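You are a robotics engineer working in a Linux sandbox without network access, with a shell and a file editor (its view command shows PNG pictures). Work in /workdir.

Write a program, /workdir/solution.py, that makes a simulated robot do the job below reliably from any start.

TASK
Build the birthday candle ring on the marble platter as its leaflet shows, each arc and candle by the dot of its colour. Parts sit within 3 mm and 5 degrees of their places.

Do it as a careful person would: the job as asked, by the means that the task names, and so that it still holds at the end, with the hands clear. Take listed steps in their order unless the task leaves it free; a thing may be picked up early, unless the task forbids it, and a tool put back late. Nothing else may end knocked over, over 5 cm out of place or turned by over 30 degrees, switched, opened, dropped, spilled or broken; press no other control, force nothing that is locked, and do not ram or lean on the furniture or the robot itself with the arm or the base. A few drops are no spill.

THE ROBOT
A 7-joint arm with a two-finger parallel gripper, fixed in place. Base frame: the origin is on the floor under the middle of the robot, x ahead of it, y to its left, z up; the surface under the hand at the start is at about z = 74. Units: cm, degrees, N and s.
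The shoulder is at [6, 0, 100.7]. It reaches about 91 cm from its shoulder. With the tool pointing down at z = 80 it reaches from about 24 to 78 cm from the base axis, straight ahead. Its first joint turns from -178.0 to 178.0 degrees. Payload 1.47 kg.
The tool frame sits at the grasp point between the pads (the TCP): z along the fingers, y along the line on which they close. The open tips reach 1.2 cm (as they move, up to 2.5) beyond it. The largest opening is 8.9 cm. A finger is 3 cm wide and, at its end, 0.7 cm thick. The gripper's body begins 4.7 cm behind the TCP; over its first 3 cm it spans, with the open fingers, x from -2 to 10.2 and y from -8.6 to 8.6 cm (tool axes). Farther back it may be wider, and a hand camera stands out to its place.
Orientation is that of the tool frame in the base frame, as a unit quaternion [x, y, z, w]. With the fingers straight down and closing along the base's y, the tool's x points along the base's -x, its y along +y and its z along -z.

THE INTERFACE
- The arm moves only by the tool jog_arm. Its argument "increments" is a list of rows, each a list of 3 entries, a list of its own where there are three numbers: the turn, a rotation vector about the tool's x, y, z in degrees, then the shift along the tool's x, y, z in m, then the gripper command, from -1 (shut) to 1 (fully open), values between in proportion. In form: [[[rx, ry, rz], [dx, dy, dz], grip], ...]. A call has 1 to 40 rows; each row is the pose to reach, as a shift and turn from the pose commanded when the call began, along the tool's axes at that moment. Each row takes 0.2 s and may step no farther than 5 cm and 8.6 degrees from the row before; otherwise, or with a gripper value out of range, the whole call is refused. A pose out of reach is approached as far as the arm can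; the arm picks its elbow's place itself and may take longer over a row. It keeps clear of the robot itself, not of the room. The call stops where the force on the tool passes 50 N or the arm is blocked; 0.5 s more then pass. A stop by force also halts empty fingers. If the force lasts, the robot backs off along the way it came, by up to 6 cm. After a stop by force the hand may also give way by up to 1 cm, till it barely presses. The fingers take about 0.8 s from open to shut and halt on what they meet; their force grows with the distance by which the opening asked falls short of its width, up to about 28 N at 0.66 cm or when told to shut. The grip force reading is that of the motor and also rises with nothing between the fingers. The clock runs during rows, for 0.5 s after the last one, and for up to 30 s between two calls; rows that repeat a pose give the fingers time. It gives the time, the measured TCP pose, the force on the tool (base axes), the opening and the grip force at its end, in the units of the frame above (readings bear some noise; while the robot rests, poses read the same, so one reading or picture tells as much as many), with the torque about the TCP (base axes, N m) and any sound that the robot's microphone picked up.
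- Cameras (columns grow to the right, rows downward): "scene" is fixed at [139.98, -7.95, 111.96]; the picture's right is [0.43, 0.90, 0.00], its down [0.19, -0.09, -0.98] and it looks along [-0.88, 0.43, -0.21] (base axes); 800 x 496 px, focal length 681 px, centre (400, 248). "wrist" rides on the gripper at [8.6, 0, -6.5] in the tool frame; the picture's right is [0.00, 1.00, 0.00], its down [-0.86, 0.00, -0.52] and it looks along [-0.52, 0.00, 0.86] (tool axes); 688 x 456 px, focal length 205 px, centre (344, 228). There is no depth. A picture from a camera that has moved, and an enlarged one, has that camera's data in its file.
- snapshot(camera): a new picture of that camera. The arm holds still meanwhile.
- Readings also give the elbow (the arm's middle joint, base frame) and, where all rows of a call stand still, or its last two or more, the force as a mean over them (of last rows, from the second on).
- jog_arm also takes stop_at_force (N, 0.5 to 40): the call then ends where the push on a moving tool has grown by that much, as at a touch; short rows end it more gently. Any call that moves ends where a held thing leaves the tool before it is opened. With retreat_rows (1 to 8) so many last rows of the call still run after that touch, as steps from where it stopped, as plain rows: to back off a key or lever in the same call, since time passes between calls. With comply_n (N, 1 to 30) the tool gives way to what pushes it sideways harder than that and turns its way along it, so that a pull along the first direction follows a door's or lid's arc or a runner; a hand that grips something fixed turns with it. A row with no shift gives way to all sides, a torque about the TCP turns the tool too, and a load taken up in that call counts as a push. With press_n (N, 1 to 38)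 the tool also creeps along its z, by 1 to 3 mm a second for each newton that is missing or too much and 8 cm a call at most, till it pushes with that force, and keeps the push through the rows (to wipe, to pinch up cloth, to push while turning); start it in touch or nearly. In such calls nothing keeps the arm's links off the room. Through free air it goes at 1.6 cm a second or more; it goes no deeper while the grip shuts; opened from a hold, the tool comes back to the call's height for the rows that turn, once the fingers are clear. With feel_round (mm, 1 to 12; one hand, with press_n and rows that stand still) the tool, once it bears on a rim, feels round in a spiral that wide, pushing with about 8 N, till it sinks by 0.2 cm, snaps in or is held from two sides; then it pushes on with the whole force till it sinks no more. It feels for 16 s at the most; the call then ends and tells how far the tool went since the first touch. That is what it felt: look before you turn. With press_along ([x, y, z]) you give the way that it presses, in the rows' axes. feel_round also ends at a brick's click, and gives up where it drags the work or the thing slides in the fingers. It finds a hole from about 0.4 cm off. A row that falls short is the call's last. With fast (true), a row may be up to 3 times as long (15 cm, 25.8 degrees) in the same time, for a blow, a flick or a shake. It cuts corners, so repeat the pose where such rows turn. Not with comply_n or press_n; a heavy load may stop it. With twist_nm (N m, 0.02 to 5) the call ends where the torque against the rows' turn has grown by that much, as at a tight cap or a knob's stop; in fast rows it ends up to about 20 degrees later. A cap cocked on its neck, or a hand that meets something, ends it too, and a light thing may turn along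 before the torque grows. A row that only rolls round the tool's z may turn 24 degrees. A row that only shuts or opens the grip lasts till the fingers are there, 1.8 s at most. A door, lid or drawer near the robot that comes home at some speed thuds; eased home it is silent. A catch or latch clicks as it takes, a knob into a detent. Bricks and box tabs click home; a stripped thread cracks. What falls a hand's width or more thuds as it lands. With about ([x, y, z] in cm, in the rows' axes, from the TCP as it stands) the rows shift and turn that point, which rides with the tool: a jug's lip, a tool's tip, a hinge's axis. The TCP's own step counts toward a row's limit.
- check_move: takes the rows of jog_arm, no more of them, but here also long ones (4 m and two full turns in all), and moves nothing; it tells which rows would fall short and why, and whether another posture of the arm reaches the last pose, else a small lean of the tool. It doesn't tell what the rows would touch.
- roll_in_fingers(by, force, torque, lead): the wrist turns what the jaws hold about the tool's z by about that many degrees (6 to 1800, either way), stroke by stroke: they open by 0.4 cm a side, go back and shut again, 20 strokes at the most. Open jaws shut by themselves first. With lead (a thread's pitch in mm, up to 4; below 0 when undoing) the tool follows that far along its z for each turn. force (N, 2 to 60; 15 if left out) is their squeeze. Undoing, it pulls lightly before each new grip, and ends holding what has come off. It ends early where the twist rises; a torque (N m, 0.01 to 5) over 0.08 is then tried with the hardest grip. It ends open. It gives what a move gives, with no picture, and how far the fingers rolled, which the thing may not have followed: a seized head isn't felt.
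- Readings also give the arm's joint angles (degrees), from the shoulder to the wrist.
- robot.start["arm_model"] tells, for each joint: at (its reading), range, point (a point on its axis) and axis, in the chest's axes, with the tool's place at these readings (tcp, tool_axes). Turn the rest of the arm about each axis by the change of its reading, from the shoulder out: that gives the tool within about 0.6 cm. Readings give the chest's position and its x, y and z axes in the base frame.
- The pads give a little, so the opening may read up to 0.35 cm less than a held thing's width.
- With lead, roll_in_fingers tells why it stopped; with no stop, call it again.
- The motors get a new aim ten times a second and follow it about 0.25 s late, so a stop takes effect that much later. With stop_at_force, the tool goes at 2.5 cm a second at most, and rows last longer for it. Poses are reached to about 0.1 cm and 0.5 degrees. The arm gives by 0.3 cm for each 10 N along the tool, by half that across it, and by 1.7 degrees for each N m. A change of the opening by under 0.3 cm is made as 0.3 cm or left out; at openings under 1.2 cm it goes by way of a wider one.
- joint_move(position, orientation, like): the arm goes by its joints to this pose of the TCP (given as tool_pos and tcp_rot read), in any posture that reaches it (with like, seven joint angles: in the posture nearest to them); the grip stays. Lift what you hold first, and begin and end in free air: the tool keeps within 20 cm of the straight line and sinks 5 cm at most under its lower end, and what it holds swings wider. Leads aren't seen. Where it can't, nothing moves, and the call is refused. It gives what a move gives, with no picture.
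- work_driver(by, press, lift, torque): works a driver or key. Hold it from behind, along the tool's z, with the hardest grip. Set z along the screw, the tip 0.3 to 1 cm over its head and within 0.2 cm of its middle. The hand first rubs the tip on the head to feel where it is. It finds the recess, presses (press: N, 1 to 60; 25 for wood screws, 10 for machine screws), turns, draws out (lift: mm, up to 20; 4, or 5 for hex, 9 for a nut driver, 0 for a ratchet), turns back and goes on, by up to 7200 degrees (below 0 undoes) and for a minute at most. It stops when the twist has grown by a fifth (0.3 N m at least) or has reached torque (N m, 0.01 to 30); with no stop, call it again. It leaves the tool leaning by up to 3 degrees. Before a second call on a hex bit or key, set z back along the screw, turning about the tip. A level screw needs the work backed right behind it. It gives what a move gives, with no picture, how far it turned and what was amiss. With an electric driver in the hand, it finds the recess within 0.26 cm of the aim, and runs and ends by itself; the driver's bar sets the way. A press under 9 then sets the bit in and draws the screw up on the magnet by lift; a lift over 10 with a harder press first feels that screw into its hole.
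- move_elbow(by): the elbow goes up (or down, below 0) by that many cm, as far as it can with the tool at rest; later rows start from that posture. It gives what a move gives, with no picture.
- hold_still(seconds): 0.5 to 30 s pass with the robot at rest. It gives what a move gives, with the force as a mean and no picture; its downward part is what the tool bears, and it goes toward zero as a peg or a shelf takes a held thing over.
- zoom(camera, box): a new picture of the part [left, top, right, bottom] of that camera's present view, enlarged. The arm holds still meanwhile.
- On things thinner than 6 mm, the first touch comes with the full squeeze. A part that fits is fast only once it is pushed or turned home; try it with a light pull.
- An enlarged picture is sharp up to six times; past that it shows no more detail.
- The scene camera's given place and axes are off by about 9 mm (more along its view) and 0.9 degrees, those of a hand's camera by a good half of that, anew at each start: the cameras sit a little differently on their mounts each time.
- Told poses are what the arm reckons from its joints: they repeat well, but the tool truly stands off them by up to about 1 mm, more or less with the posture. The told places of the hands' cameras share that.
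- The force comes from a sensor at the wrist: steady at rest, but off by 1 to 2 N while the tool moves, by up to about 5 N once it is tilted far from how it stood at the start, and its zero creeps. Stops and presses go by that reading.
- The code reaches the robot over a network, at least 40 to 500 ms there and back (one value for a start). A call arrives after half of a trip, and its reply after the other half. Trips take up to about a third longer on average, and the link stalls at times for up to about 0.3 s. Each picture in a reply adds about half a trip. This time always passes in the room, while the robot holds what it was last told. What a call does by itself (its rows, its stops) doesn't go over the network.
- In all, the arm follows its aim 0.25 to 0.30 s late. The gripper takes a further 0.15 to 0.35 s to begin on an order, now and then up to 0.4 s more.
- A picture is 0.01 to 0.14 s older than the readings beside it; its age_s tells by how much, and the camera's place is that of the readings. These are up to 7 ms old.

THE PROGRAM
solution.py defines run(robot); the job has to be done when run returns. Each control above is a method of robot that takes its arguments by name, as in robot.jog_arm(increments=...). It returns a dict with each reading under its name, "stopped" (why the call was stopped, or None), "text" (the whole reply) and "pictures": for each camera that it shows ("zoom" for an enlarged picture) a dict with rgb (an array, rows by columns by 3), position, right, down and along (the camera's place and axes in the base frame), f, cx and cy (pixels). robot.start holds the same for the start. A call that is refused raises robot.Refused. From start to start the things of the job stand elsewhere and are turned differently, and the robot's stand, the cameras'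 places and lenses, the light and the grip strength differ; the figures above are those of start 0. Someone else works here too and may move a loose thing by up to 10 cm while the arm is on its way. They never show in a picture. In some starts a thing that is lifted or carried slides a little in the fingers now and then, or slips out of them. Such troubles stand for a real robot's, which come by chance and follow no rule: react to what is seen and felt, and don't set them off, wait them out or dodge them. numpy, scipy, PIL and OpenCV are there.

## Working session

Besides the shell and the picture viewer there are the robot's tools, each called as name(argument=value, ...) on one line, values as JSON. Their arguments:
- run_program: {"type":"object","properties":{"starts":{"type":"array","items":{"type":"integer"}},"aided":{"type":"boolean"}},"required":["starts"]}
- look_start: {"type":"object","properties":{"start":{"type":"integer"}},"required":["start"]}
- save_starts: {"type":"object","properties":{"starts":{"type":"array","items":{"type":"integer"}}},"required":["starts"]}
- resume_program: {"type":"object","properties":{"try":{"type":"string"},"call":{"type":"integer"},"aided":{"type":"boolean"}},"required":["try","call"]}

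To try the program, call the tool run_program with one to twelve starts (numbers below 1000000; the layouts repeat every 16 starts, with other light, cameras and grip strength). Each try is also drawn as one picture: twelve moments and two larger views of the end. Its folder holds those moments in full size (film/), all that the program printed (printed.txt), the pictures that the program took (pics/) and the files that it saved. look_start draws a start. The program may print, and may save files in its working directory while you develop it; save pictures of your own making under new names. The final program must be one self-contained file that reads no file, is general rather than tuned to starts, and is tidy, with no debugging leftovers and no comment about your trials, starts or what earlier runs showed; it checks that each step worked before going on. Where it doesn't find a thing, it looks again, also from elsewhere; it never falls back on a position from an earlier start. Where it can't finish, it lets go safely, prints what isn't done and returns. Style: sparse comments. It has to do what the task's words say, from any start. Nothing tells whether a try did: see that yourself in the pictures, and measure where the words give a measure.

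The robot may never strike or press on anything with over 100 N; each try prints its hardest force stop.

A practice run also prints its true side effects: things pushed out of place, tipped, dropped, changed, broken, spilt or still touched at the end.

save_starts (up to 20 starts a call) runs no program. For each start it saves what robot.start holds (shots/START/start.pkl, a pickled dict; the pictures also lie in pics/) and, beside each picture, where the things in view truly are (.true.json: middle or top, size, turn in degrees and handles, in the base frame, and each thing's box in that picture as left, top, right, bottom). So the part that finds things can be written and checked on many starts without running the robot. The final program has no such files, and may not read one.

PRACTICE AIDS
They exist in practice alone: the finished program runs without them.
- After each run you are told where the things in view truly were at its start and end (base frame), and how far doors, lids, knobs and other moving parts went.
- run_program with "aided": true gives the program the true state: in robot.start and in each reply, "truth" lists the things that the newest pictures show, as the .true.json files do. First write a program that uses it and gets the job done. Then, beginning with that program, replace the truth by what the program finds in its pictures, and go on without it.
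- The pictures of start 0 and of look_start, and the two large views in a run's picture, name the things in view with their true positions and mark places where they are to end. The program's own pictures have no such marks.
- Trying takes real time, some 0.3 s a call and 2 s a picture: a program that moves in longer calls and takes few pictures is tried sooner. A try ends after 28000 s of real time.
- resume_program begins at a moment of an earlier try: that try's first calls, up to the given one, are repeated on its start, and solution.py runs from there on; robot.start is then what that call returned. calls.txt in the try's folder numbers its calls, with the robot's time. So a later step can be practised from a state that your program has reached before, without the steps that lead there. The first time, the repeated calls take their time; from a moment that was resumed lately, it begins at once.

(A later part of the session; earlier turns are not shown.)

```bash
cd /workdir && cat src/d_vision.py src/e_search.py
```

```text
# ---------------------------------------------------------------- pictures

MOUNT = frame((8.544, -0.047, -6.516), turn(Y * -31.12) @ turn(Z * 90))
RAY_STEPS = 0.1 * 1.17 ** np.arange(30)


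def ramp(value, zero, one):
    return np.clip((value - zero) / (one - zero), 0, 1)


class Lens:
    """What is learnt about a camera: its offset on the mount and its colour cast."""

    def __init__(self):
        self.offset = np.eye(4)
        self.white = None


class View:
    """One picture. The tool's pose need not be given where it is of the hand camera."""

    def __init__(self, picture, lens, gap, tool=None):
        axes = Rotation.from_matrix(np.array([picture["right"], picture["down"], picture["along"]]).T)
        self.told = frame(picture["position"], axes.as_matrix())
        self.tool = self.told @ inverse(MOUNT) if tool is None else tool
        self.lens, self.gap, self.rgb = lens, gap, np.asarray(picture["rgb"], np.uint8)
        self.focal, self.centre = picture["f"], np.array([picture["cx"], picture["cy"]]) - 0.5
        self.size = np.array(self.rgb.shape[1::-1])

    @property
    def eye(self):
        return self.told @ self.lens.offset

    def balanced(self):
        white = self.lens.white
        if white is None:
            pixels = self.rgb[::4, ::4].reshape(-1, 3).astype(float)
            paleness = 3 * pixels.min(1) - 2 * pixels.max(1) - 255 * (pixels.max(1) > 250)
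            white = np.median(pixels[paleness >= np.percentile(paleness, 75)], 0) + 1e-3
        return cv2.GaussianBlur(self.rgb.astype(np.float32), (0, 0), 0.7) * np.float32(white.mean() / white / 170)

    def contrast(self):
        return cv2.transform(self.balanced, np.array([[0.3, 0.4, 0.3], [1.2, -1.2, 0], [0.9, 0.9, -1.8]]))

    def paints(self):
        """For each of PAINTS, how much each pixel looks like it. Brass counts as yellow."""
        hue, saturation, value = cv2.split(cv2.cvtColor(self.balanced, cv2.COLOR_RGB2HSV))
        hue = (hue + 60) % 360 - 60
        vivid = ramp(saturation, 0.25, 0.4) * ramp(value * saturation, 0.04, 0.09)
        warm = vivid * ramp(hue, 13, 19) * ramp(hue, 72, 62)
        golden = ramp(hue + 50 * np.maximum(saturation - 0.62, 0), 31.5, 35.5)
        cream = (ramp(saturation, 0.05, 0.09) * ramp(saturation, 0.38, 0.3) * ramp(value, 0.25, 0.35)
                 * ramp(hue, 12, 22) * ramp(hue, 75, 60))
        green = ramp(saturation, 0.16, 0.28) * ramp(value * saturation, 0.025, 0.05) * ramp(abs(hue - 130), 35, 25)
        return np.stack([warm * golden, vivid * ramp(abs(hue), 17, 11), vivid * ramp(abs(hue - 229), 12, 9), green,
                         warm * (1 - golden), cv2.morphologyEx(cream, cv2.MORPH_OPEN, np.ones((3, 3)))])

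    def forget_colours(self):
        for name in ("balanced", "contrast", "paints"):
            vars(self).pop(name, None)

    def project(self, points):
        local = apply(inverse(self.eye), points)
        pixels = local[..., :2] / np.maximum(local[..., 2:], 1e-3) * self.focal + self.centre
        return np.clip(pixels, -1e4, 1e4)

    def rays(self, pixels):
        flat = (np.asarray(pixels, float) - self.centre) / self.focal
        return unit(np.concatenate([flat, np.ones_like(flat[..., :1])], -1) @ self.eye[:3, :3].T)

    def on_level(self, pixels, z):
        rays, origin = self.rays(pixels), self.eye[:3, 3]
        return origin + rays * (z - origin[2]) / np.minimum(rays[..., 2:], -1e-3)

    def within(self, pixels, border=2):
        return ((pixels >= border) & (pixels <= self.size - 1 - border)).all(-1)

    def cells(self, pixels):
        index = np.clip(pixels + 0.5, 0, self.size - 1).astype(int)
        return index[..., 1], index[..., 0]

    def paint_at(self, paint, pixels):
        return self.paints[(paint, *self.cells(pixels))]

    def behind_hand(self, points, margin=0.06):
        to_tool = inverse(self.tool)
        origin = apply(to_tool, self.eye[:3, 3])
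        rays = (apply(to_tool, points) - origin)[:, None, None] + 1e-9
        boxes = hand_boxes(self.gap)[:11] + np.array([-margin, margin])[:, None]
        crossings = (boxes - origin) / rays
        enter, leave = crossings.min(2).max(2), crossings.max(2).min(2)
        return ((enter < leave) & (enter > 0) & (enter < 1)).any(1)

    def open_pixels(self):
        width, height = self.size
        grid = lattice(np.arange(4, height, 8), np.arange(4, width, 8))[:, ::-1]
        hidden = self.behind_hand(self.eye[:3, 3] + 50 * self.rays(grid), 0.2)
        coarse = hidden.reshape(-1, len(range(4, width, 8))).astype(np.uint8)
        return cv2.resize(coarse, (int(width), int(height)), interpolation=cv2.INTER_NEAREST) == 0

    def sees(self, points, things):
        """Which points lie in the picture with neither the hand nor one of the things before them."""
        seen = self.within(self.project(points)) & ~self.behind_hand(points)
        back = unit(self.eye[:3, 3] - points)
        for thing in things:
            offset, radius = thing.middle - points, thing.shape.radius
            along = (offset * back).sum(1)
            near = np.flatnonzero(seen & (norm(offset - np.maximum(along, 0)[:, None] * back) < radius))
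            if not len(near):
                continue
            start, way = apply(inverse(thing.pose), points[near]), back[near] @ thing.pose[:3, :3]
            travel = np.maximum(along[near] - radius, 0.15)
            for _ in range(14):
                distance = thing.shape.distance(start + way * travel[:, None])
                seen[near[distance < 0]] = False
                travel += np.maximum(distance, 0) + 0.12
        return seen


# ---------------------------------------------------------------- matching shapes to pictures

def outline(thing, view, count):
    """Points on the edges that the thing shows: place, outward direction, paint, and whether on its rim."""
    shape = thing.shape
    back = unit(apply(inverse(thing.pose), view.eye[:3, 3]) - shape.points)
    front_a, front_b = (shape.face_a * back).sum(1) > 0, (shape.face_b * back).sum(1) > 0
    grazed = front_a != front_b
    weight = shape.lengths * norm(np.cross(shape.tangents, back))
    total = np.cumsum(weight * (grazed + 0.4 * (front_a & front_b & shape.sharp)))
    index = np.unique(np.searchsorted(total, (np.arange(count) + 0.5) / count * total[-1]))
    points, back = shape.points[index], back[index]
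    outward = unit(np.cross(shape.tangents[index], back))
    outward *= np.sign((outward * (shape.face_a + shape.face_b)[index]).sum(1) + 1e-9)[:, None]
    ray = back[:, None] * RAY_STEPS[RAY_STEPS < 2 * shape.radius, None]
    shown = shape.distance((points + 0.04 * outward)[:, None] + ray).min(1) > 0
    rim = grazed[index] & (shape.distance((points + 0.08 * outward)[:, None] - ray).min(1) > 0)
    paint = np.where(shape.bare[index], PAINTS.index("wood"), PAINTS.index(thing.paint))
    return apply(thing.pose, points[shown]), outward[shown] @ thing.pose[:3, :3].T, paint[shown], rim[shown]


def rim_scores(thing, shifts, views, others, band):
    """For each shift of the thing, how well its paint lies just inside its rim and not just outside."""
    total, weight = np.zeros(len(shifts)), 0.3
    for view in views:
        points, outward, paint, rim = outline(thing, view, 110)
        seen = rim & view.sees(points, others)
        if seen.sum() < 5:
            continue
        moved = points[seen] + shifts[:, None]
        inner, outer = (view.paint_at(paint[seen], view.project(moved + s * outward[seen])) for s in (-band, band))
        total += (inner - 0.8 * outer).sum(1) / rim.sum()
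        weight += seen.sum() / rim.sum()
    return total / weight


Edges = collections.namedtuple("Edges", "points outward offset weight pixel rim painted")


def find_edges(thing, view, others, reach):
    """Looks across each edge of the thing's outline for the edge in the picture."""
    count = int(np.clip(110 * thing.shape.radius, 60, 260))
    points, outward, paint, rim = outline(thing, view, count)
    seen = view.sees(points, others)
    if seen.sum() < 4:
        return None
    points, outward, paint, rim = points[seen], outward[seen], paint[seen], rim[seen]
    pixels = view.project(points)
    across = (view.project(points + 0.01 * outward) - pixels) / 0.01
    pixel, across = 1 / norm(across), unit(across)
    span = np.maximum(reach / pixel, 2.0)
    stride = max(0.5, np.median(span) / 25)
    half = max(1, round(1 / stride))
    steps = spread(np.median(span) * 1.3 + 4 * half * stride, stride)
    line = pixels[:, None] + across[:, None] * steps[:, None]
    aside = (across[:, ::-1] * (1, -1) * np.clip(0.03 / pixel, 0.5, 2.0)[:, None])[:, None]
    colour = sum(cv2.remap(view.contrast, (line + side * aside).astype(np.float32), None, cv2.INTER_LINEAR,
                           borderMode=cv2.BORDER_REPLICATE) for side in (-1, 0, 1)) / 3
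    change = norm(ndimage.gaussian_filter1d(colour, 0.8 * half, axis=1, order=1, mode="nearest")) * 3 * half
    own = ndimage.uniform_filter1d(view.paint_at(paint[:, None], line), 2 * half - 1, axis=1)
    inner, outer = np.roll(own, 2 * half, 1), np.roll(own, -2 * half, 1)
    before, after = np.roll(change, 1, 1), np.roll(change, -1, 1)
    merit = change / (change + 0.12) * np.where(rim[:, None], 0.1 + inner * (1.1 - 0.8 * outer), 0.4)
    merit *= (change >= before) & (change > after) & (change > 0.035) & (abs(steps) <= 1.3 * span[:, None])
    merit[:, :2 * half] = merit[:, -2 * half:] = 0
    best = np.arange(len(points)), (merit * np.exp(-0.5 * (steps / span[:, None]) ** 2)).argmax(1)
    fine = 0.5 * (before - after)[best] / np.minimum((before + after - 2 * change)[best], -1e-6)
    offset = (steps[best[1]] + stride * np.clip(fine, -0.5, 0.5)) * pixel
    weight = merit[best] * (rim | (span * pixel < 0.16))
    return Edges(points, outward, offset, weight, pixel, rim, inner[best])


def gather_edges(things, views, others, reach):
    found = [find_edges(thing, view, [other for other in others if other is not thing], reach)
             for view in views for thing in things if thing.paint]
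    found = [edges for edges in found if edges]
    return Edges(*map(np.concatenate, zip(*found))) if found else None


def agreement(edges):
    """The share of a rim that the pictures confirm."""
    if edges is None:
        return 0.0
    close = np.exp(-0.5 * (edges.offset / np.maximum(0.05, 1.1 * edges.pixel)) ** 2)
    return float((close * ramp(edges.weight, 0.02, 0.16))[edges.rim].sum() / (edges.rim.sum() + 2))


def fit(things, views, others, freedom, reach=0.5, about=None):
    """Moves the things, as one body, onto their edges in the views and returns the agreement.

    freedom: the spread allowed in three shifts and three turns, in the frame `about`."""
    about = frame(things[0].middle) if about is None else about
    stiffness = np.diag(1 / np.square(np.concatenate([freedom[:3], np.radians(freedom[3:])])))
    starts, change = [inverse(about) @ thing.pose for thing in things], np.zeros(6)
    for span in [r for r in (1.2, 0.8, 0.8, 0.5, 0.5, 0.3, 0.2, 0.12, 0.08, 0.07) if r <= reach]:
        edges = gather_edges(things, views, others, span)
        if edges is None:
            return 0.0
        outward = edges.outward @ about[:3, :3]
        slopes = np.hstack([outward, np.cross(apply(inverse(about), edges.points) - change[:3], outward)])
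        trust = edges.weight / np.hypot(0.05, 1.5 * edges.pixel) ** 2
        step = np.zeros(6)
        for softness in (1.0, 0.6, 0.35, 0.25):
            misfit = (edges.offset - slopes @ step) / np.maximum(softness * span, 0.7 * edges.pixel)
            weighted = slopes.T * trust / (1 + misfit ** 2) ** 2
            step = np.linalg.solve(weighted @ slopes + stiffness, weighted @ edges.offset - stiffness @ change)
        change += step
        for thing, start in zip(things, starts):
            thing.pose = about @ frame(change[:3], turn(np.degrees(change[3:]))) @ start
    return agreement(gather_edges(things, views, others, 0.1))


def align(view, things, others, freedom, reach):
    """Corrects the camera's offset so that the things, whose places are known, meet their edges."""
    copies = [thing.at(thing.pose) for thing in things]
    about = frame(things[0].middle, turn(swing(Z, things[0].middle - view.eye[:3, 3])))
    score = fit(copies, [view], copies + others, freedom, reach, about)
    view.lens.offset = inverse(view.told) @ things[0].pose @ inverse(copies[0].pose) @ view.eye
    return score


def align_roughly(view, things):
    shifts = lattice(spread(6, 0.4), spread(6, 0.4)) @ view.eye[:3, :2].T
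    scores = sum(rim_scores(thing, shifts, [view], [], 0.4) for thing in things if thing.paint)
    view.lens.offset = inverse(view.told) @ shifted(view.eye, -shifts[np.argmax(scores)])


def find_dots(view, z):
    """The middles of the hub's four dots, in the order of COLOURS, or None."""
    blobs = []
    for paint in range(4):
        mask = ((view.paints[paint] > 0.5) & view.open_pixels).astype(np.uint8)
        blobs.append([])
        for contour in cv2.findContours(mask, cv2.RETR_LIST, cv2.CHAIN_APPROX_NONE)[0]:
            if len(contour) < 7 or not view.within(contour).all():
                continue
            rim = view.on_level(contour[:, 0], z)
            m, pixel = cv2.moments(rim[:, :2].astype(np.float32)), norm(np.diff(rim, axis=0)).mean()
            if max(0.15, 0.7 - 2.5 * pixel) < np.sqrt(m["m00"] / np.pi) < 1.1 and m["nu20"] + m["nu02"] < 0.18:
                blobs[-1].append((m["m10"] / m["m00"], m["m01"] / m["m00"], z))
    square = DOT_CIRCLE * np.array([2 ** 0.5] * 4 + [2, 2])
    best, least = None, 0.06
    for dots in map(np.array, itertools.product(*blobs)):
        ratios = np.sort([norm(a - b) for a, b in itertools.combinations(dots, 2)]) / square
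        error = np.ptp(ratios) / 2 + abs(ratios.mean() - 1) / 3
        between = view.project(dots.mean(0) + (dots - dots.mean(0)) @ turn(Z * 45))
        if error < least and view.paint_at(PAINTS.index("wood"), between).mean() > 0.4:
            best, least = dots, error
    return best


def platter_from(dots):
    """The platter's pose, with x towards the first dot, and each dot's angle on it."""
    angles = np.array([bearing(dot - dots.mean(0)) for dot in dots])
    return frame(dots.mean(0) - Z * HUB_TOP, turn(Z * angles[0])), np.round(wrap(angles - angles[0]) / 90) * 90


def calibrate(lens, sightings, with_lens):
    """Solves for the platter's pose, and the camera's offset if asked, from (view, dot pixels) pairs.

    Returns that pose, each dot's angle on the platter and each view's remaining error."""
    view, pixels = sightings[0]
    rough, angles = platter_from(view.on_level(pixels, NOMINAL_TABLE + HUB_TOP))

    def misses(values):
        if with_lens:
            lens.offset = frame(values[:3], turn(values[3:6]))
        places = values[6:9] + polar(values[9] + angles, DOT_CIRCLE, HUB_TOP + 0.02)
        return np.array([(v.project(places) - seen) / v.focal * norm(v.eye[:3, 3] - places.mean(0))
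                         for v, seen in sightings])

    def costs(values):
        return np.concatenate([misses(values).ravel() / 0.03, values[:6] / 0.7, [(values[8] - NOMINAL_TABLE) / 0.3]])

    values = least_squares(costs, [0] * 6 + [*rough[:3, 3], bearing(rough[:3, 0])], loss="soft_l1").x
    return frame(values[6:9], turn(Z * values[9])), angles, norm(misses(values)).mean(1)


def table_white(views, centre):
    ring = centre + polar(np.arange(0, 360, 4), 13)
    return np.median(np.vstack([view.rgb[view.cells(view.project(ring))][view.sees(ring, [])] for view in views]), 0)


# ---------------------------------------------------------------- searching the table

CELL = 0.5
TILT_STEPS = {"cup": 30, "stem": 20, "hat": 36, "candle": 10}
FIXED = 1e-3
ON_LEVEL = (1, 1, FIXED, FIXED, FIXED, 10)
IN_HOLE = (1, 1, FIXED, 10, 10, FIXED)
ANY_WAY = (1, 1, 1, 15, 15, 15)
FOOT_HEIGHTS = {"cup": (0.0, 0.7, 2.0), "stem": (0.0, 0.9), "hat": (0.0, 2.0), "candle": (0.6, 3.1)}


def orientations(kind):
    """The turns to try for a kind: the upright ones, and all others."""
    if kind not in TILT_STEPS:
        level = [turn(Z * yaw) for yaw in range(0, 360, 6)]
        leaning = [turn(polar(side, 20)) @ yaw for side in range(0, 360, 60) for yaw in level[::2]]
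        return level, leaning if kind == "arc" else []
    step = TILT_STEPS[kind]
    return [np.eye(3)], [turn(Z * yaw) @ turn(Y * tilt) for tilt in range(step, 181, step) for yaw in
                         np.linspace(0, 360, int(360 / step * np.sin(np.radians(tilt))) + 1, endpoint=False)]


@functools.lru_cache(maxsize=None)
def probes(kind):
    """Points inside a shape, the deepest one first, and points a little outside it."""
    shape = SHAPES[kind]
    points = np.random.default_rng(0).uniform(shape.points.min(0) - 1.4, shape.points.max(0) + 1.4, (6000, 3))
    distance = shape.distance(points)
    deepest = points[np.argmin(distance + 0.05 * norm(points - shape.middle))]
    return np.vstack([deepest, points[distance < -0.15][:50]]), points[abs(distance - 1.1) < 0.25][:70]


def settle(thing, level):
    """Sets a thing that nearly stands on a known surface squarely on it; returns the freedom that it has there."""
    height = min(FOOT_HEIGHTS.get(thing.kind, (0.0,)), key=lambda h: abs(level + h - thing.pose[2, 3]))
    rise = level + height - thing.pose[2, 3]
    if thing.kind == "candle" and thing.tilt < 25 and abs(rise) < 1.2:
        thing.pose = shifted(thing.pose, thing.pose[:3, 2] * rise)
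        return IN_HOLE
    if thing.tilt > (9 if thing.kind in ("cup", "hat") else 4) or abs(rise) > 0.3:
        return ANY_WAY
    rotation = turn(swing(thing.pose[:3, 2], Z)) @ thing.pose[:3, :3]
    thing.pose = frame((*(thing.middle - rotation @ thing.shape.middle)[:2], level + height), rotation)
    return ON_LEVEL


def fit_at_rest(thing, views, others, level, reach=0.3):
    freedom = settle(thing, level)
    return fit([thing], views, others, freedom, reach, frame(thing.pose[:3, 3]) if freedom is IN_HOLE else None)


def turned_over(thing):
    return thing.at(thing.pose @ frame(2 * thing.shape.middle, turn(Y * 180)))


def best_views(thing, views, count):
    def merit(view):
        return view.sees(thing.skin[::9], []).mean() * view.focal / norm(view.eye[:3, 3] - thing.middle)
    return sorted(views, key=merit, reverse=True)[:count]


class Search:
    """Finds things in the cells over the table on whose paint several views agree."""

    def __init__(self, views, centre, reach, known):
        self.views, self.level, self.known = views, centre[2], []
        axes = spread(reach, CELL), spread(reach, CELL), np.arange(0, 14, CELL)
        self.corner = centre + [axis[0] for axis in axes]
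        places = (centre + lattice(*axes)).astype(np.float32)
        votes, seen = np.zeros((len(PAINTS), len(places)), np.float32), np.zeros(len(places), np.float32)
        for view in views:
            pixels = view.project(places)
            shown = np.flatnonzero(view.within(pixels) & view.open_pixels[view.cells(pixels)])
            votes[:, shown] += view.paint_at(slice(None), pixels[shown])
            seen[shown] += 1
        self.votes = (votes / np.maximum(seen, 2.5)).reshape(len(PAINTS), *map(len, axes))
        self.votes[..., 0] = 0
        self.floor = np.zeros(self.votes.shape[1:3])
        for paint in self.votes[:len(COLOURS)]:
            bulky = ndimage.binary_opening(paint[..., 1] > 0.6, np.ones((17, 17)))
            paint[ndimage.binary_dilation(bulky, iterations=2)] = 0
        for thing in known:
            self.accept(thing)

    def erase(self, thing):
        """Clears the paint of a thing, or all that is on and behind the leaflet."""
        for name, paint in zip(PAINTS, self.votes):
            if name == thing.paint or thing.kind == "leaflet":
                cells = np.argwhere(paint > 0.3)
                local = apply(inverse(thing.pose), self.corner + CELL * cells)
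                if thing.kind == "leaflet":
                    local[:, 2] = np.maximum(local[:, 2] - 0.5, 0)
                paint[tuple(cells[thing.shape.distance(local) < 0.7].T)] = 0

    def accept(self, thing):
        self.known.append(thing)
        self.erase(thing)
        if thing.kind in ("rack", "marble", "hub", "arc", "stem"):
            columns = self.corner + CELL * lattice(*map(np.arange, self.floor.shape), [0])
            under = thing.distance(columns + Z * (thing.middle[2] - self.level)).reshape(self.floor.shape) < 1
            self.floor[under] = np.maximum(self.floor[under], thing.skin[:, 2].max() - self.level)

    def placings(self, kind, paint, rotations, near=None):
        """For each turn, the pose that covers the paint best, as (score, pose), the best first."""
        votes = self.votes[PAINTS.index(paint)]
        cells = np.argwhere(votes > 0.5)
        if near is not None:
            cells = cells[norm(self.corner + CELL * cells - near) < SHAPES[kind].radius + 1]
        inside, outside = probes(kind)
        result = []
        for rotation in rotations:
            foot = CELL * cells[:, 2] + ((SHAPES[kind].skin - inside[0]) @ rotation[2]).min()
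            resting = cells[(foot > -0.7) & (foot < self.floor[cells[:, 0], cells[:, 1]] + 0.7)]
            if not len(resting):
                continue
            offsets = np.round((np.vstack([inside, outside]) - inside[0]) @ rotation.T / CELL).astype(int)
            found = votes.take(np.ravel_multi_index((resting[:, None] + offsets).T, votes.shape, mode="clip"))
            scores = found[:len(inside)].mean(0) - found[len(inside):].mean(0)
            place = self.corner + CELL * resting[scores.argmax()]
            result.append((scores.max(), frame(place - rotation @ inside[0], rotation)))
        return sorted(result, key=lambda pair: -pair[0])

    def refine(self, kind, paint, placings):
        """The best fit that starts from one of the placings, as (agreement, thing)."""
        things = [Thing(kind, paint, pose) for _, pose in placings]
        views = best_views(things[0], self.views, 6)
        shifts = lattice(*[spread(0.6, 0.3)] * 3)
        ranked = []
        for thing in things:
            scores = rim_scores(thing, shifts, views, self.known, 0.3)
            ranked.append((scores.max(), thing.at(shifted(thing.pose, shifts[scores.argmax()]))))
        ranked.sort(key=lambda pair: -pair[0])
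        fits = []
        for _, thing in ranked[:3]:
            score = fit([thing], views, self.known, ANY_WAY, 0.8)
            witnesses = sum(agreement(gather_edges([thing], [view], self.known, 0.1)) > 0.4 for view in views)
            fits.append((score * self.rests(thing) * min(1, witnesses / 3) + 0.08 * (thing.tilt < 20), thing))
        return max(fits, key=lambda pair: pair[0])

    def rests(self, thing):
        """Whether the thing touches the table or another thing, without being sunk into one."""
        skin = thing.skin
        gaps = [skin[:, 2].min() - self.level]
        for other in self.known:
            in_hole = other.kind == "leaflet" or other.kind == "rack" and thing.tilt < 25 and gaps[0] > 0.1
            gaps.append(max(other.distance(skin).min(), 0 if in_hole else -1))
        return abs(min(gaps)) < 0.4 or thing.kind == "candle" and thing.tilt < 25 and abs(gaps[0]) < 1

    def candidate(self, kind, paint):
        """The best fit at the likeliest place that is left, as (agreement, thing), or None."""
        upright, tilted = orientations(kind)
        placings = self.placings(kind, paint, upright)[:2]
        fits = [self.refine(kind, paint, placings)] if placings else []
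        if not fits or fits[0][0] < 0.78 or fits[0][1].tilt > 15:
            near = apply(placings[0][1], probes(kind)[0][0]) if placings and kind == "cup" else None
            others = self.placings(kind, paint, tilted, near)[:48 if kind == "cup" else 20]
            fits += [self.refine(kind, paint, others)] if others else []
            placings = sorted(placings + others, key=lambda pair: -pair[0])
        if not fits:
            return None
        self.erase(Thing(kind, paint, placings[0][1]))
        return max(fits, key=lambda pair: pair[0])

    def find(self, kind, paint):
        untouched = self.votes[PAINTS.index(paint)].copy()
        best, thing = 0.55, None
        for _ in range(5):
            found = self.candidate(kind, paint)
            if found and found[0] > best:
                best, thing = found
            if not found or best > 0.75:
                break
        self.votes[PAINTS.index(paint)] = untouched
        if thing is None:
            return None
        fit_at_rest(thing, best_views(thing, self.views, 6), self.known, self.level)
        log("found", thing, best)
        self.accept(thing)
        return thing


def textured_points(views):
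    """Places where features that two views share lie."""
    sift, matcher = cv2.SIFT_create(contrastThreshold=0.02), cv2.BFMatcher(crossCheck=True)
    features = []
    for view in views:
        keys, marks = sift.detectAndCompute(cv2.cvtColor(view.rgb, cv2.COLOR_RGB2GRAY), np.uint8(view.open_pixels))
        if len(keys) > 10:
            features.append((view.eye[:3, 3], view.rays([key.pt for key in keys]), marks))
    points = [np.zeros((0, 3))]
    for (eye_a, rays_a, marks_a), (eye_b, rays_b, marks_b) in itertools.combinations(features, 2):
        matches = [match for match in matcher.match(marks_a, marks_b) if match.distance < 260]
        a, b = rays_a[[m.queryIdx for m in matches]], rays_b[[m.trainIdx for m in matches]]
        normal = np.cross(a, b)
        along = (np.cross(eye_b - eye_a, b) * normal).sum(1) / np.maximum(norm(normal) ** 2, 1e-9)
        meet = (abs(unit(normal) @ (eye_b - eye_a)) < 0.25) & (norm(normal) > 0.2) & (along > 10)
        points.append((eye_a + a * along[:, None])[meet])
    return np.concatenate(points)


def densest(points, axis, width):
    """The most points that lie in a slice of that width across the axis."""
    points = points[np.argsort(points[:, axis])]
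    counts = np.searchsorted(points[:, axis], points[:, axis] + width) - np.arange(len(points))
    return points[counts.argmax():][:counts.max()] if len(points) else points


def find_leaflet(views, centre):
    """The leaning leaflet, from the plane in which most of the printed features lie, or None."""
    points = np.unique(np.round((textured_points(views) - centre) / 0.2), axis=0) * 0.2
    points = points[(abs(points[:, 2] - 15) < 12) & (abs(norm(points[:, :2]) - 38) < 26)]
    most, best = 30, None
    for yaw in azimuth(centre) + spread(75, 1):
        rotation = turn(Z * yaw) @ turn(Y * (LEAFLET_LEAN - 90))
        local = densest(densest(points @ rotation, 2, 0.7), 1, LEAFLET_WIDTH - 2)
        if len(local) > most:
            most, best = len(local), (rotation, local)
    if best is None:
        return None
    rotation, local = best
    face = rotation @ (0, np.percentile(local[:, 1], (1, 99)).mean(), np.median(local[:, 2]))
    face += rotation[:, 0] * (LEAFLET_HEIGHT / 2 - face[2] / rotation[2, 0])
    log("leaflet", most, centre + face, bearing(rotation[:, 0]) - 90, np.ptp(np.percentile(local[:, 1], (1, 99))))
    return Thing("leaflet", None, frame(centre + face - 1.8 * rotation[:, 2], rotation))
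```

```bash
cd /workdir && cat src/f_plan.py; cat dev/z_dev.py; cat dev/chk.py; cat dev/w.py
```

```text
# ---------------------------------------------------------------- planning

# Places to grip: width between the pads, height on the part, least height of the fingertips, extra cost.
Site = collections.namedtuple("Site", "width height lowest cost")
SITES = {"arc": [Site(4.39, 1.7, 1.3, 0)], "stem": [Site(2.8, 1.88, 1.25, 0), Site(0.8, 5.65, 5.08, 3)],
         "hat": [Site(4.98, 0.8, 0.16, 0)], "cup": [Site(1.6, 2.45, 1.84, 0)], "candle": [Site(1.2, 6.5, 4.9, 0)]}
JOINT_DEPTHS = {"arc": 2.0, "stem": 1.1, "hat": 0.9, "cup": 1.3, "candle": 2.3}
# hold is the tool's pose in the part's frame, put its pose with the part at the target.
Plan = collections.namedtuple("Plan", "cost site hold opening target put")


class World:
    """What is known of the things on the table."""

    def __init__(self):
        self.platter, self.fixtures, self.loose = [], [], []
        self.dot_angles, self.seated = {}, {}

    def set_platter(self, pose, angles):
        self.dot_angles = dict(zip(COLOURS, angles))
        self.platter = [Thing("marble", None, pose), Thing("hub", "wood", pose)]
        for colour, angle in self.dot_angles.items():
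            self.platter += [Thing("dot", colour, pose @ frame(polar(angle, DOT_CIRCLE, HUB_TOP))),
                             Thing("pin", "yellow", pose @ frame(polar(angle + PIN_FROM_DOT, RING_MIDDLE, MARBLE_TOP)))]
        for step, thing in self.seated.items():
            thing.pose = self.seat(step)

    @property
    def centre(self):
        return self.platter[0].pose[:3, 3]

    @property
    def level(self):
        return self.centre[2] if self.platter else NOMINAL_TABLE

    @property
    def built(self):
        return self.platter + list(self.seated.values())

    @property
    def things(self):
        return self.built + self.fixtures + self.loose

    def seat(self, step):
        """Where the leaflet wants the part of a step, which is a kind and the colour of its dot."""
        kind, colour = step
        angle = self.dot_angles.get(colour, 0)
        place = {"arc": Z * MARBLE_TOP, "stem": Z * 2.1, "hat": Z * 7.1,
                 "cup": polar(angle, RING_MIDDLE, 2.7), "candle": polar(angle, RING_MIDDLE, 3.1)}[kind]
        return self.platter[0].pose @ frame(place, turn(Z * (angle - 45)))

    def room(self, points, extra=0.0, skip=None):
        """The least distance, up to 3 cm, from the points to a thing."""
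        least, extra = 3.0, np.broadcast_to(extra, len(points))
        low, high = points.min(0), points.max(0)
        things = [thing for thing in self.things if thing is not skip]
        for thing in things + [Thing("wick", None, thing.pose) for thing in things if thing.kind == "candle"]:
            middle, radius = thing.middle, thing.shape.radius + 3.7
            if norm(middle - np.clip(middle, low, high)) < radius:
                least = min(least, (thing.distance(points) - extra).min())
        return least

    def hand_room(self, pose, gap, skip=None):
        """The room that the hand and wrist have to the things, and to the table."""
        points, extra = hand_skin(round(gap, 1))
        points = np.vstack([apply(pose, points), wrist(pose) + WRIST_SKIN])
        extra = np.concatenate([extra, np.zeros(len(WRIST_SKIN))])
        return self.room(points, extra, skip), (points[:, 2] - extra).min() - self.level


WRIST_SKIN = 7.5 * unit(lattice(*[np.linspace(-1, 1, 4)] * 3))


def wrist(pose):
    outward = turn(swing(-Z, pose[:3, 2])) @ polar(azimuth(pose[:3, 3]))
    return pose[:3, 3] - 24.7 * pose[:3, 2] - 7.6 * outward


def effort(pose, centre):
    """How awkward a pose of the tool is; infinite where the arm cannot take it."""
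    tilt, twist = tilt_and_twist(pose)
    stretch = norm(wrist(pose) - SHOULDER)
    if norm(tilt) > 68 or abs(twist) > 150 or not 11.5 < stretch < 63.6:
        return np.inf
    overhang = max(0.0, norm((apply(pose, MOUNT[:3, 3]) - centre)[:2]) - 30)
    return (norm(tilt) / 30) ** 2 + (twist / 130) ** 4 + (twist / 200) ** 2 + max(0, stretch - 60) / 3 + overhang / 4


@functools.lru_cache(maxsize=None)
def holds(kind):
    """Ways to hold a kind, as (cost, site, pose of the tool in the part's frame)."""
    result = []
    if kind == "arc":
        for site, angle, side, lean in itertools.product(SITES[kind], range(22, 76, 6), (90, -90), spread(14, 7)):
            tips = polar(angle, 7.6, site.lowest + 1.5 * np.sin(np.radians(abs(lean))))
            result.append((((angle - 46) / 25) ** 2 + abs(lean) / 2, site,
                           frame(tips, pointing_down(angle + side, lean)) @ frame(-Z * tip_reach(site.width))))
        return result
    # The part touches the pads `inset` from their lower side and `depth` from their ends.
    for site, lean, inset in itertools.product(SITES[kind], spread(108, 12), (2.6, 1.5, 0.9, 0.6, 0.43)):
        sine, cosine = np.sin(np.radians(abs(lean))), np.cos(np.radians(lean))
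        deepest = min(1.5, (site.height - site.lowest - inset * sine) / max(cosine, 0.01))
        for depth in {depth for depth in (deepest, 0.8, 0.35) if 0.34 < depth <= deepest}:
            contact = np.array([np.copysign(1, lean) * (inset - 1.5), 0, tip_reach(site.width) - depth])
            result.append((site.cost + 0.4 / min(inset, 3 - inset) + 0.6 / depth, site,
                           frame(Z * site.height, pointing_down(0, lean)) @ frame(-contact)))
    return result


def centred(in_hand, height):
    """A round part's pose in the tool frame once the pads have closed on it at that height."""
    rotation = turn(swing(in_hand[:3, 2], in_hand[:3, 2] * (1, 0, 1))) @ in_hand[:3, :3]
    return frame(apply(in_hand, Z * height) * (1, 0, 1) - height * rotation[:, 2], rotation)


def spins(kind, pose):
    """Turns about its own axis that leave a part as it is; they include those that set its y level."""
    if kind == "arc":
        return [np.eye(4)]
    return [frame(rotation=turn(Z * (bearing(pose[2, :2]) + angle))) for angle in range(0, 360, 15)]


def tightness(world, pose, thing, width, plays):
    """The cost of coming straight down to the pose with the best play between the pads, and that opening."""
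    best = np.inf, width
    for play in plays:
        room, over_table = world.hand_room(pose, width + play, thing)
        if over_table < 0.06:
            break
        if room > 0:
            room = min([room] + [world.hand_room(shifted(pose, Z * rise), width + play, thing)[0] for rise in (2, 5)])
        room = min(room, play / 2)
        if room > -0.1:
            best = min(best, (12 * max(0.0, 0.7 - room) ** 2 + 40 * max(0.0, 0.15 - room), width + play))
        if room > 0.45:
            break
    return best


def best_poses(world, poses, thing, width, plays):
    """The three cheapest of the poses, as (cost, index, opening)."""
    ranked = []
    for cost, index in sorted((effort(pose, world.centre), index) for index, pose in enumerate(poses)):
        if cost == np.inf or len(ranked) >= 3 and cost > ranked[0][0]:
            break
        extra, opening = tightness(world, poses[index], thing, width, plays)
        if extra < np.inf:
            ranked = sorted(ranked + [(cost + extra, index, opening)])
    return ranked[:3]


def ways_to_put(world, thing, width, hold, targets):
    """The cheapest ways to bring a held part to one of the targets, as (cost, target's key, tool pose)."""
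    options = [(key, pose @ spin @ hold) for key, pose in targets.items() for spin in spins(thing.kind, pose)]
    ranked = best_poses(world, [pose for _, pose in options], thing, width, [0.9])
    return [(cost, *options[index]) for cost, index, _ in ranked]


def plans(world, thing, targets):
    """Ways to take the thing to one of the targets, the cheapest first."""
    turns = spins(thing.kind, thing.pose)
    ends = [np.array([pose @ spin for spin in spins(thing.kind, pose)]) for pose in (thing.pose, *targets.values())]

    def rough_cost(way):
        tilts = [np.degrees(np.arccos(np.clip(-(poses @ way[2])[:, 2, 2].min(), -1, 1))) for poses in ends[:2]]
        return way[0] + np.square(tilts).sum() / 30 ** 2

    result, usable = [], 0
    for cost, site, hold in sorted(holds(thing.kind), key=rough_cost):
        takes = best_poses(world, ends[0] @ hold, thing, site.width, (1.5, 0.9, 0.6, 0.4))
        puts = ways_to_put(world, thing, site.width, hold, targets) if takes else []
        result += [Plan(cost + take_cost + put_cost, site, turns[index] @ hold, opening, key, put)
                   for (take_cost, index, opening), (put_cost, key, put) in itertools.product(takes, puts)]
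        usable += bool(puts)
        if usable >= (18 if thing.kind == "arc" else 4) and min(plan.cost for plan in result) < 4 + usable / 2:
            break
    return sorted(result, key=lambda plan: plan.cost)




import time as _time, pickle as _pickle
_LOG = None
_EVENTS = []
_COUNT = [0]
def _show(x):
    if isinstance(x, Thing):
        return f"<{x.paint} {x.kind} {_show(x.pose[:3, 3])} t{x.tilt:.1f} b{bearing(x.pose[:3, 2] if x.kind != 'arc' else x.pose[:3, 0]):.0f}>"
    if isinstance(x, np.ndarray) and x.shape == (4, 4):
        return _show(x[:3, 3]) + "r" + str(np.round(turn_vector(x), 1).tolist()).replace(" ", "")
    if isinstance(x, np.ndarray):
        return str(np.round(x, 2).tolist()).replace(" ", "")
    if isinstance(x, (float, np.floating)):
        return f"{x:.2f}"
    return str(x)
def log(*a):
    line = " ".join(map(_show, a))
    if _LOG:
        _LOG.write(f"[{_COUNT[0]} {_time.process_time():.0f}s] {line}\n"); _LOG.flush()
    elif VERBOSE[0]:
        print(line)
VERBOSE = [False]
def keep(name, **k):
    def pack(v):
        if isinstance(v, View):
            d = {a: b for a, b in v.__dict__.items() if a not in ("balanced", "contrast", "paints", "open_pixels", "rgb", "lens")}
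            return ("view", d, cv2.imencode(".png", v.rgb)[1], dict(v.lens.__dict__))
        if isinstance(v, Thing):
            return ("thing", v.kind, v.paint, v.pose.copy())
        if isinstance(v, list):
            return [pack(x) for x in v]
        return v
    if _LOG:
        _EVENTS.append((name, _COUNT[0], {a: pack(b) for a, b in k.items()}))
if "run" in globals():
    _run = run
    class _Robot:
        def __init__(self, r):
            self.r = r; self.start = r.start; self.Refused = r.Refused; self.truth = None
        def __getattr__(self, n):
            def call(**k):
                _COUNT[0] += 1
                reply = getattr(self.r, n)(**k)
                if reply.get("stopped"):
                    log("STOP", reply["stopped"], np.array(reply["contact_force"]))
                if n in ("zoom", "snapshot"):
                    self.truth = reply.get("truth")
                return reply
            return call
    def run(robot):
        global _LOG
        _LOG = open("log.txt", "w")
        try:
            _run(_Robot(robot))
        finally:
            _pickle.dump(_EVENTS, open("events.pkl", "wb"))
import sys,re,glob
for d in sorted(glob.glob(f'/workdir/runs/{sys.argv[1]}_*')):
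    L=open(d+'/log.txt').read().split('\n'); print('==',d.split('/')[-1],L[-2][:12],open(d+'/printed.txt').read()[-300:].strip())
    for l in L:
        if re.search(sys.argv[2] if len(sys.argv)>2 else 'TROUBLE|SLID|gone|left the tool|felt',l): print('  ',re.sub(r' \d+s\]',']',l)[:int(sys.argv[3]) if len(sys.argv)>3 else 130])
from u import load,glob,truth,SURVEYS,np,save
from sol import *
import pickle,time
def lens3():
    m=np.load('/workdir/dev/cal3.npy'); L=Lens(); L.offset=frame(m[:3],turn(np.degrees(m[3:6]))); return L
def draw(view,things,size=400,pad=1.25,others=(),centre=None,edges=0):
    t=things[0] if centre is None else centre
    px=view.project(t.skin); lo,hi=px.min(0),px.max(0); c=(lo+hi)/2; h=(hi-lo).max()/2*pad; k=size/2/h
    M=np.array([[k,0,size/2-k*c[0]],[0,k,size/2-k*c[1]]])
    im=cv2.warpAffine(view.rgb,M,(size,size),flags=cv2.INTER_CUBIC)
    for t in things:
        p,o,_,rim=outline(t,view,300); seen=view.sees(p,[x for x in list(others)+list(things) if x is not t])
        for q,r,s in zip(view.project(p),rim,seen):
            if s: cv2.circle(im,tuple(np.round((M@[*q,1])*8).astype(int).tolist()),6,(0,255,255) if r else (255,0,255),-1,cv2.LINE_AA,3)
    return im
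def sheet(ims,cols,n='a'):
    ims=list(ims)
    while len(ims)%cols: ims.append(ims[0]*0)
    save(np.vstack([np.hstack(ims[i:i+cols]) for i in range(0,len(ims),cols)]),n)
def true_thing(t):
    n=t['name']; c=np.array(t['centre']); R=turn(Z*t['yaw'])
    if 'arc' in n: return Thing('arc',n.split()[0],frame(c-R@[4.25,4.9,1],R))
    if 'rack' in n: return Thing('rack','wood',frame(c-Z,R))
    if 'cup' in n: return Thing('cup','yellow',frame([*c[:2],t['foot_top_z'][0]],R))
    if 'candle' in n: return Thing('candle',n.split()[0],frame([*c[:2],t['foot_top_z'][0]],R))
    if 'stem' in n: return Thing('stem','cream',frame([*c[:2],t['foot_top_z'][0]],R))
    if 'hat' in n: return Thing('hat','red',frame([*c[:2],t['foot_top_z'][0]],R))
    if 'platter' in n: return Thing('hub','wood',frame([*c[:2],74],R))
def survey(s):
    off,white,hub,q=pickle.load(open('/workdir/dev/cals.pkl','rb'))[s]; L=Lens(); L.offset=off; L.white=white
    V=[View(load(f),L,8.88) for f in sorted(glob.glob(f'/workdir/runs/005_start{s}/pics/*wrist.png'))[2:]]
    P=shifted(hub,-Z*3.2)
    K=[Thing('marble',None,P),Thing('hub','wood',P)]+[Thing('dot',c,P@frame(polar(a,4.2,3.2))) for c,a in zip(COLOURS,q)]+[Thing('pin','yellow',P@frame(polar(a+27,7.7,2))) for a in q]
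    return V,P,K
LEAF={1:(16.6,84.1,-9),2:(22.6,78.4,11),4:(73.7,-32.3,-94),6:(74.1,-25.8,-81),7:(73.9,-31.8,-93),10:(23.7,76.7,-1),11:(74.0,-11.6,-91),12:(17.4,75.2,0),13:(71.5,-27.3,-91),14:(29.1,79.1,-4),15:(37.2,77.8,-1),0:(26.5,77.9,5)}
def events(run,names=None):
    def un(v):
        if isinstance(v,list): return [un(x) for x in v]
        if isinstance(v,tuple) and len(v) and isinstance(v[0],str) and v[0]=='view':
            o=View.__new__(View); o.__dict__.update(v[1]); o.rgb=cv2.imdecode(v[2],1); o.lens=Lens(); o.lens.__dict__.update(v[3]); return o
        if isinstance(v,tuple) and len(v) and isinstance(v[0],str) and v[0]=='thing': return Thing(*v[1:])
        return v
    import types
    for n,c,k in pickle.load(open(glob.glob(f'/workdir/runs/{run}/events.pkl')[0],'rb')):
        if names is None or n in names: yield types.SimpleNamespace(name=n,call=c,**{a:un(b) for a,b in k.items()})
```

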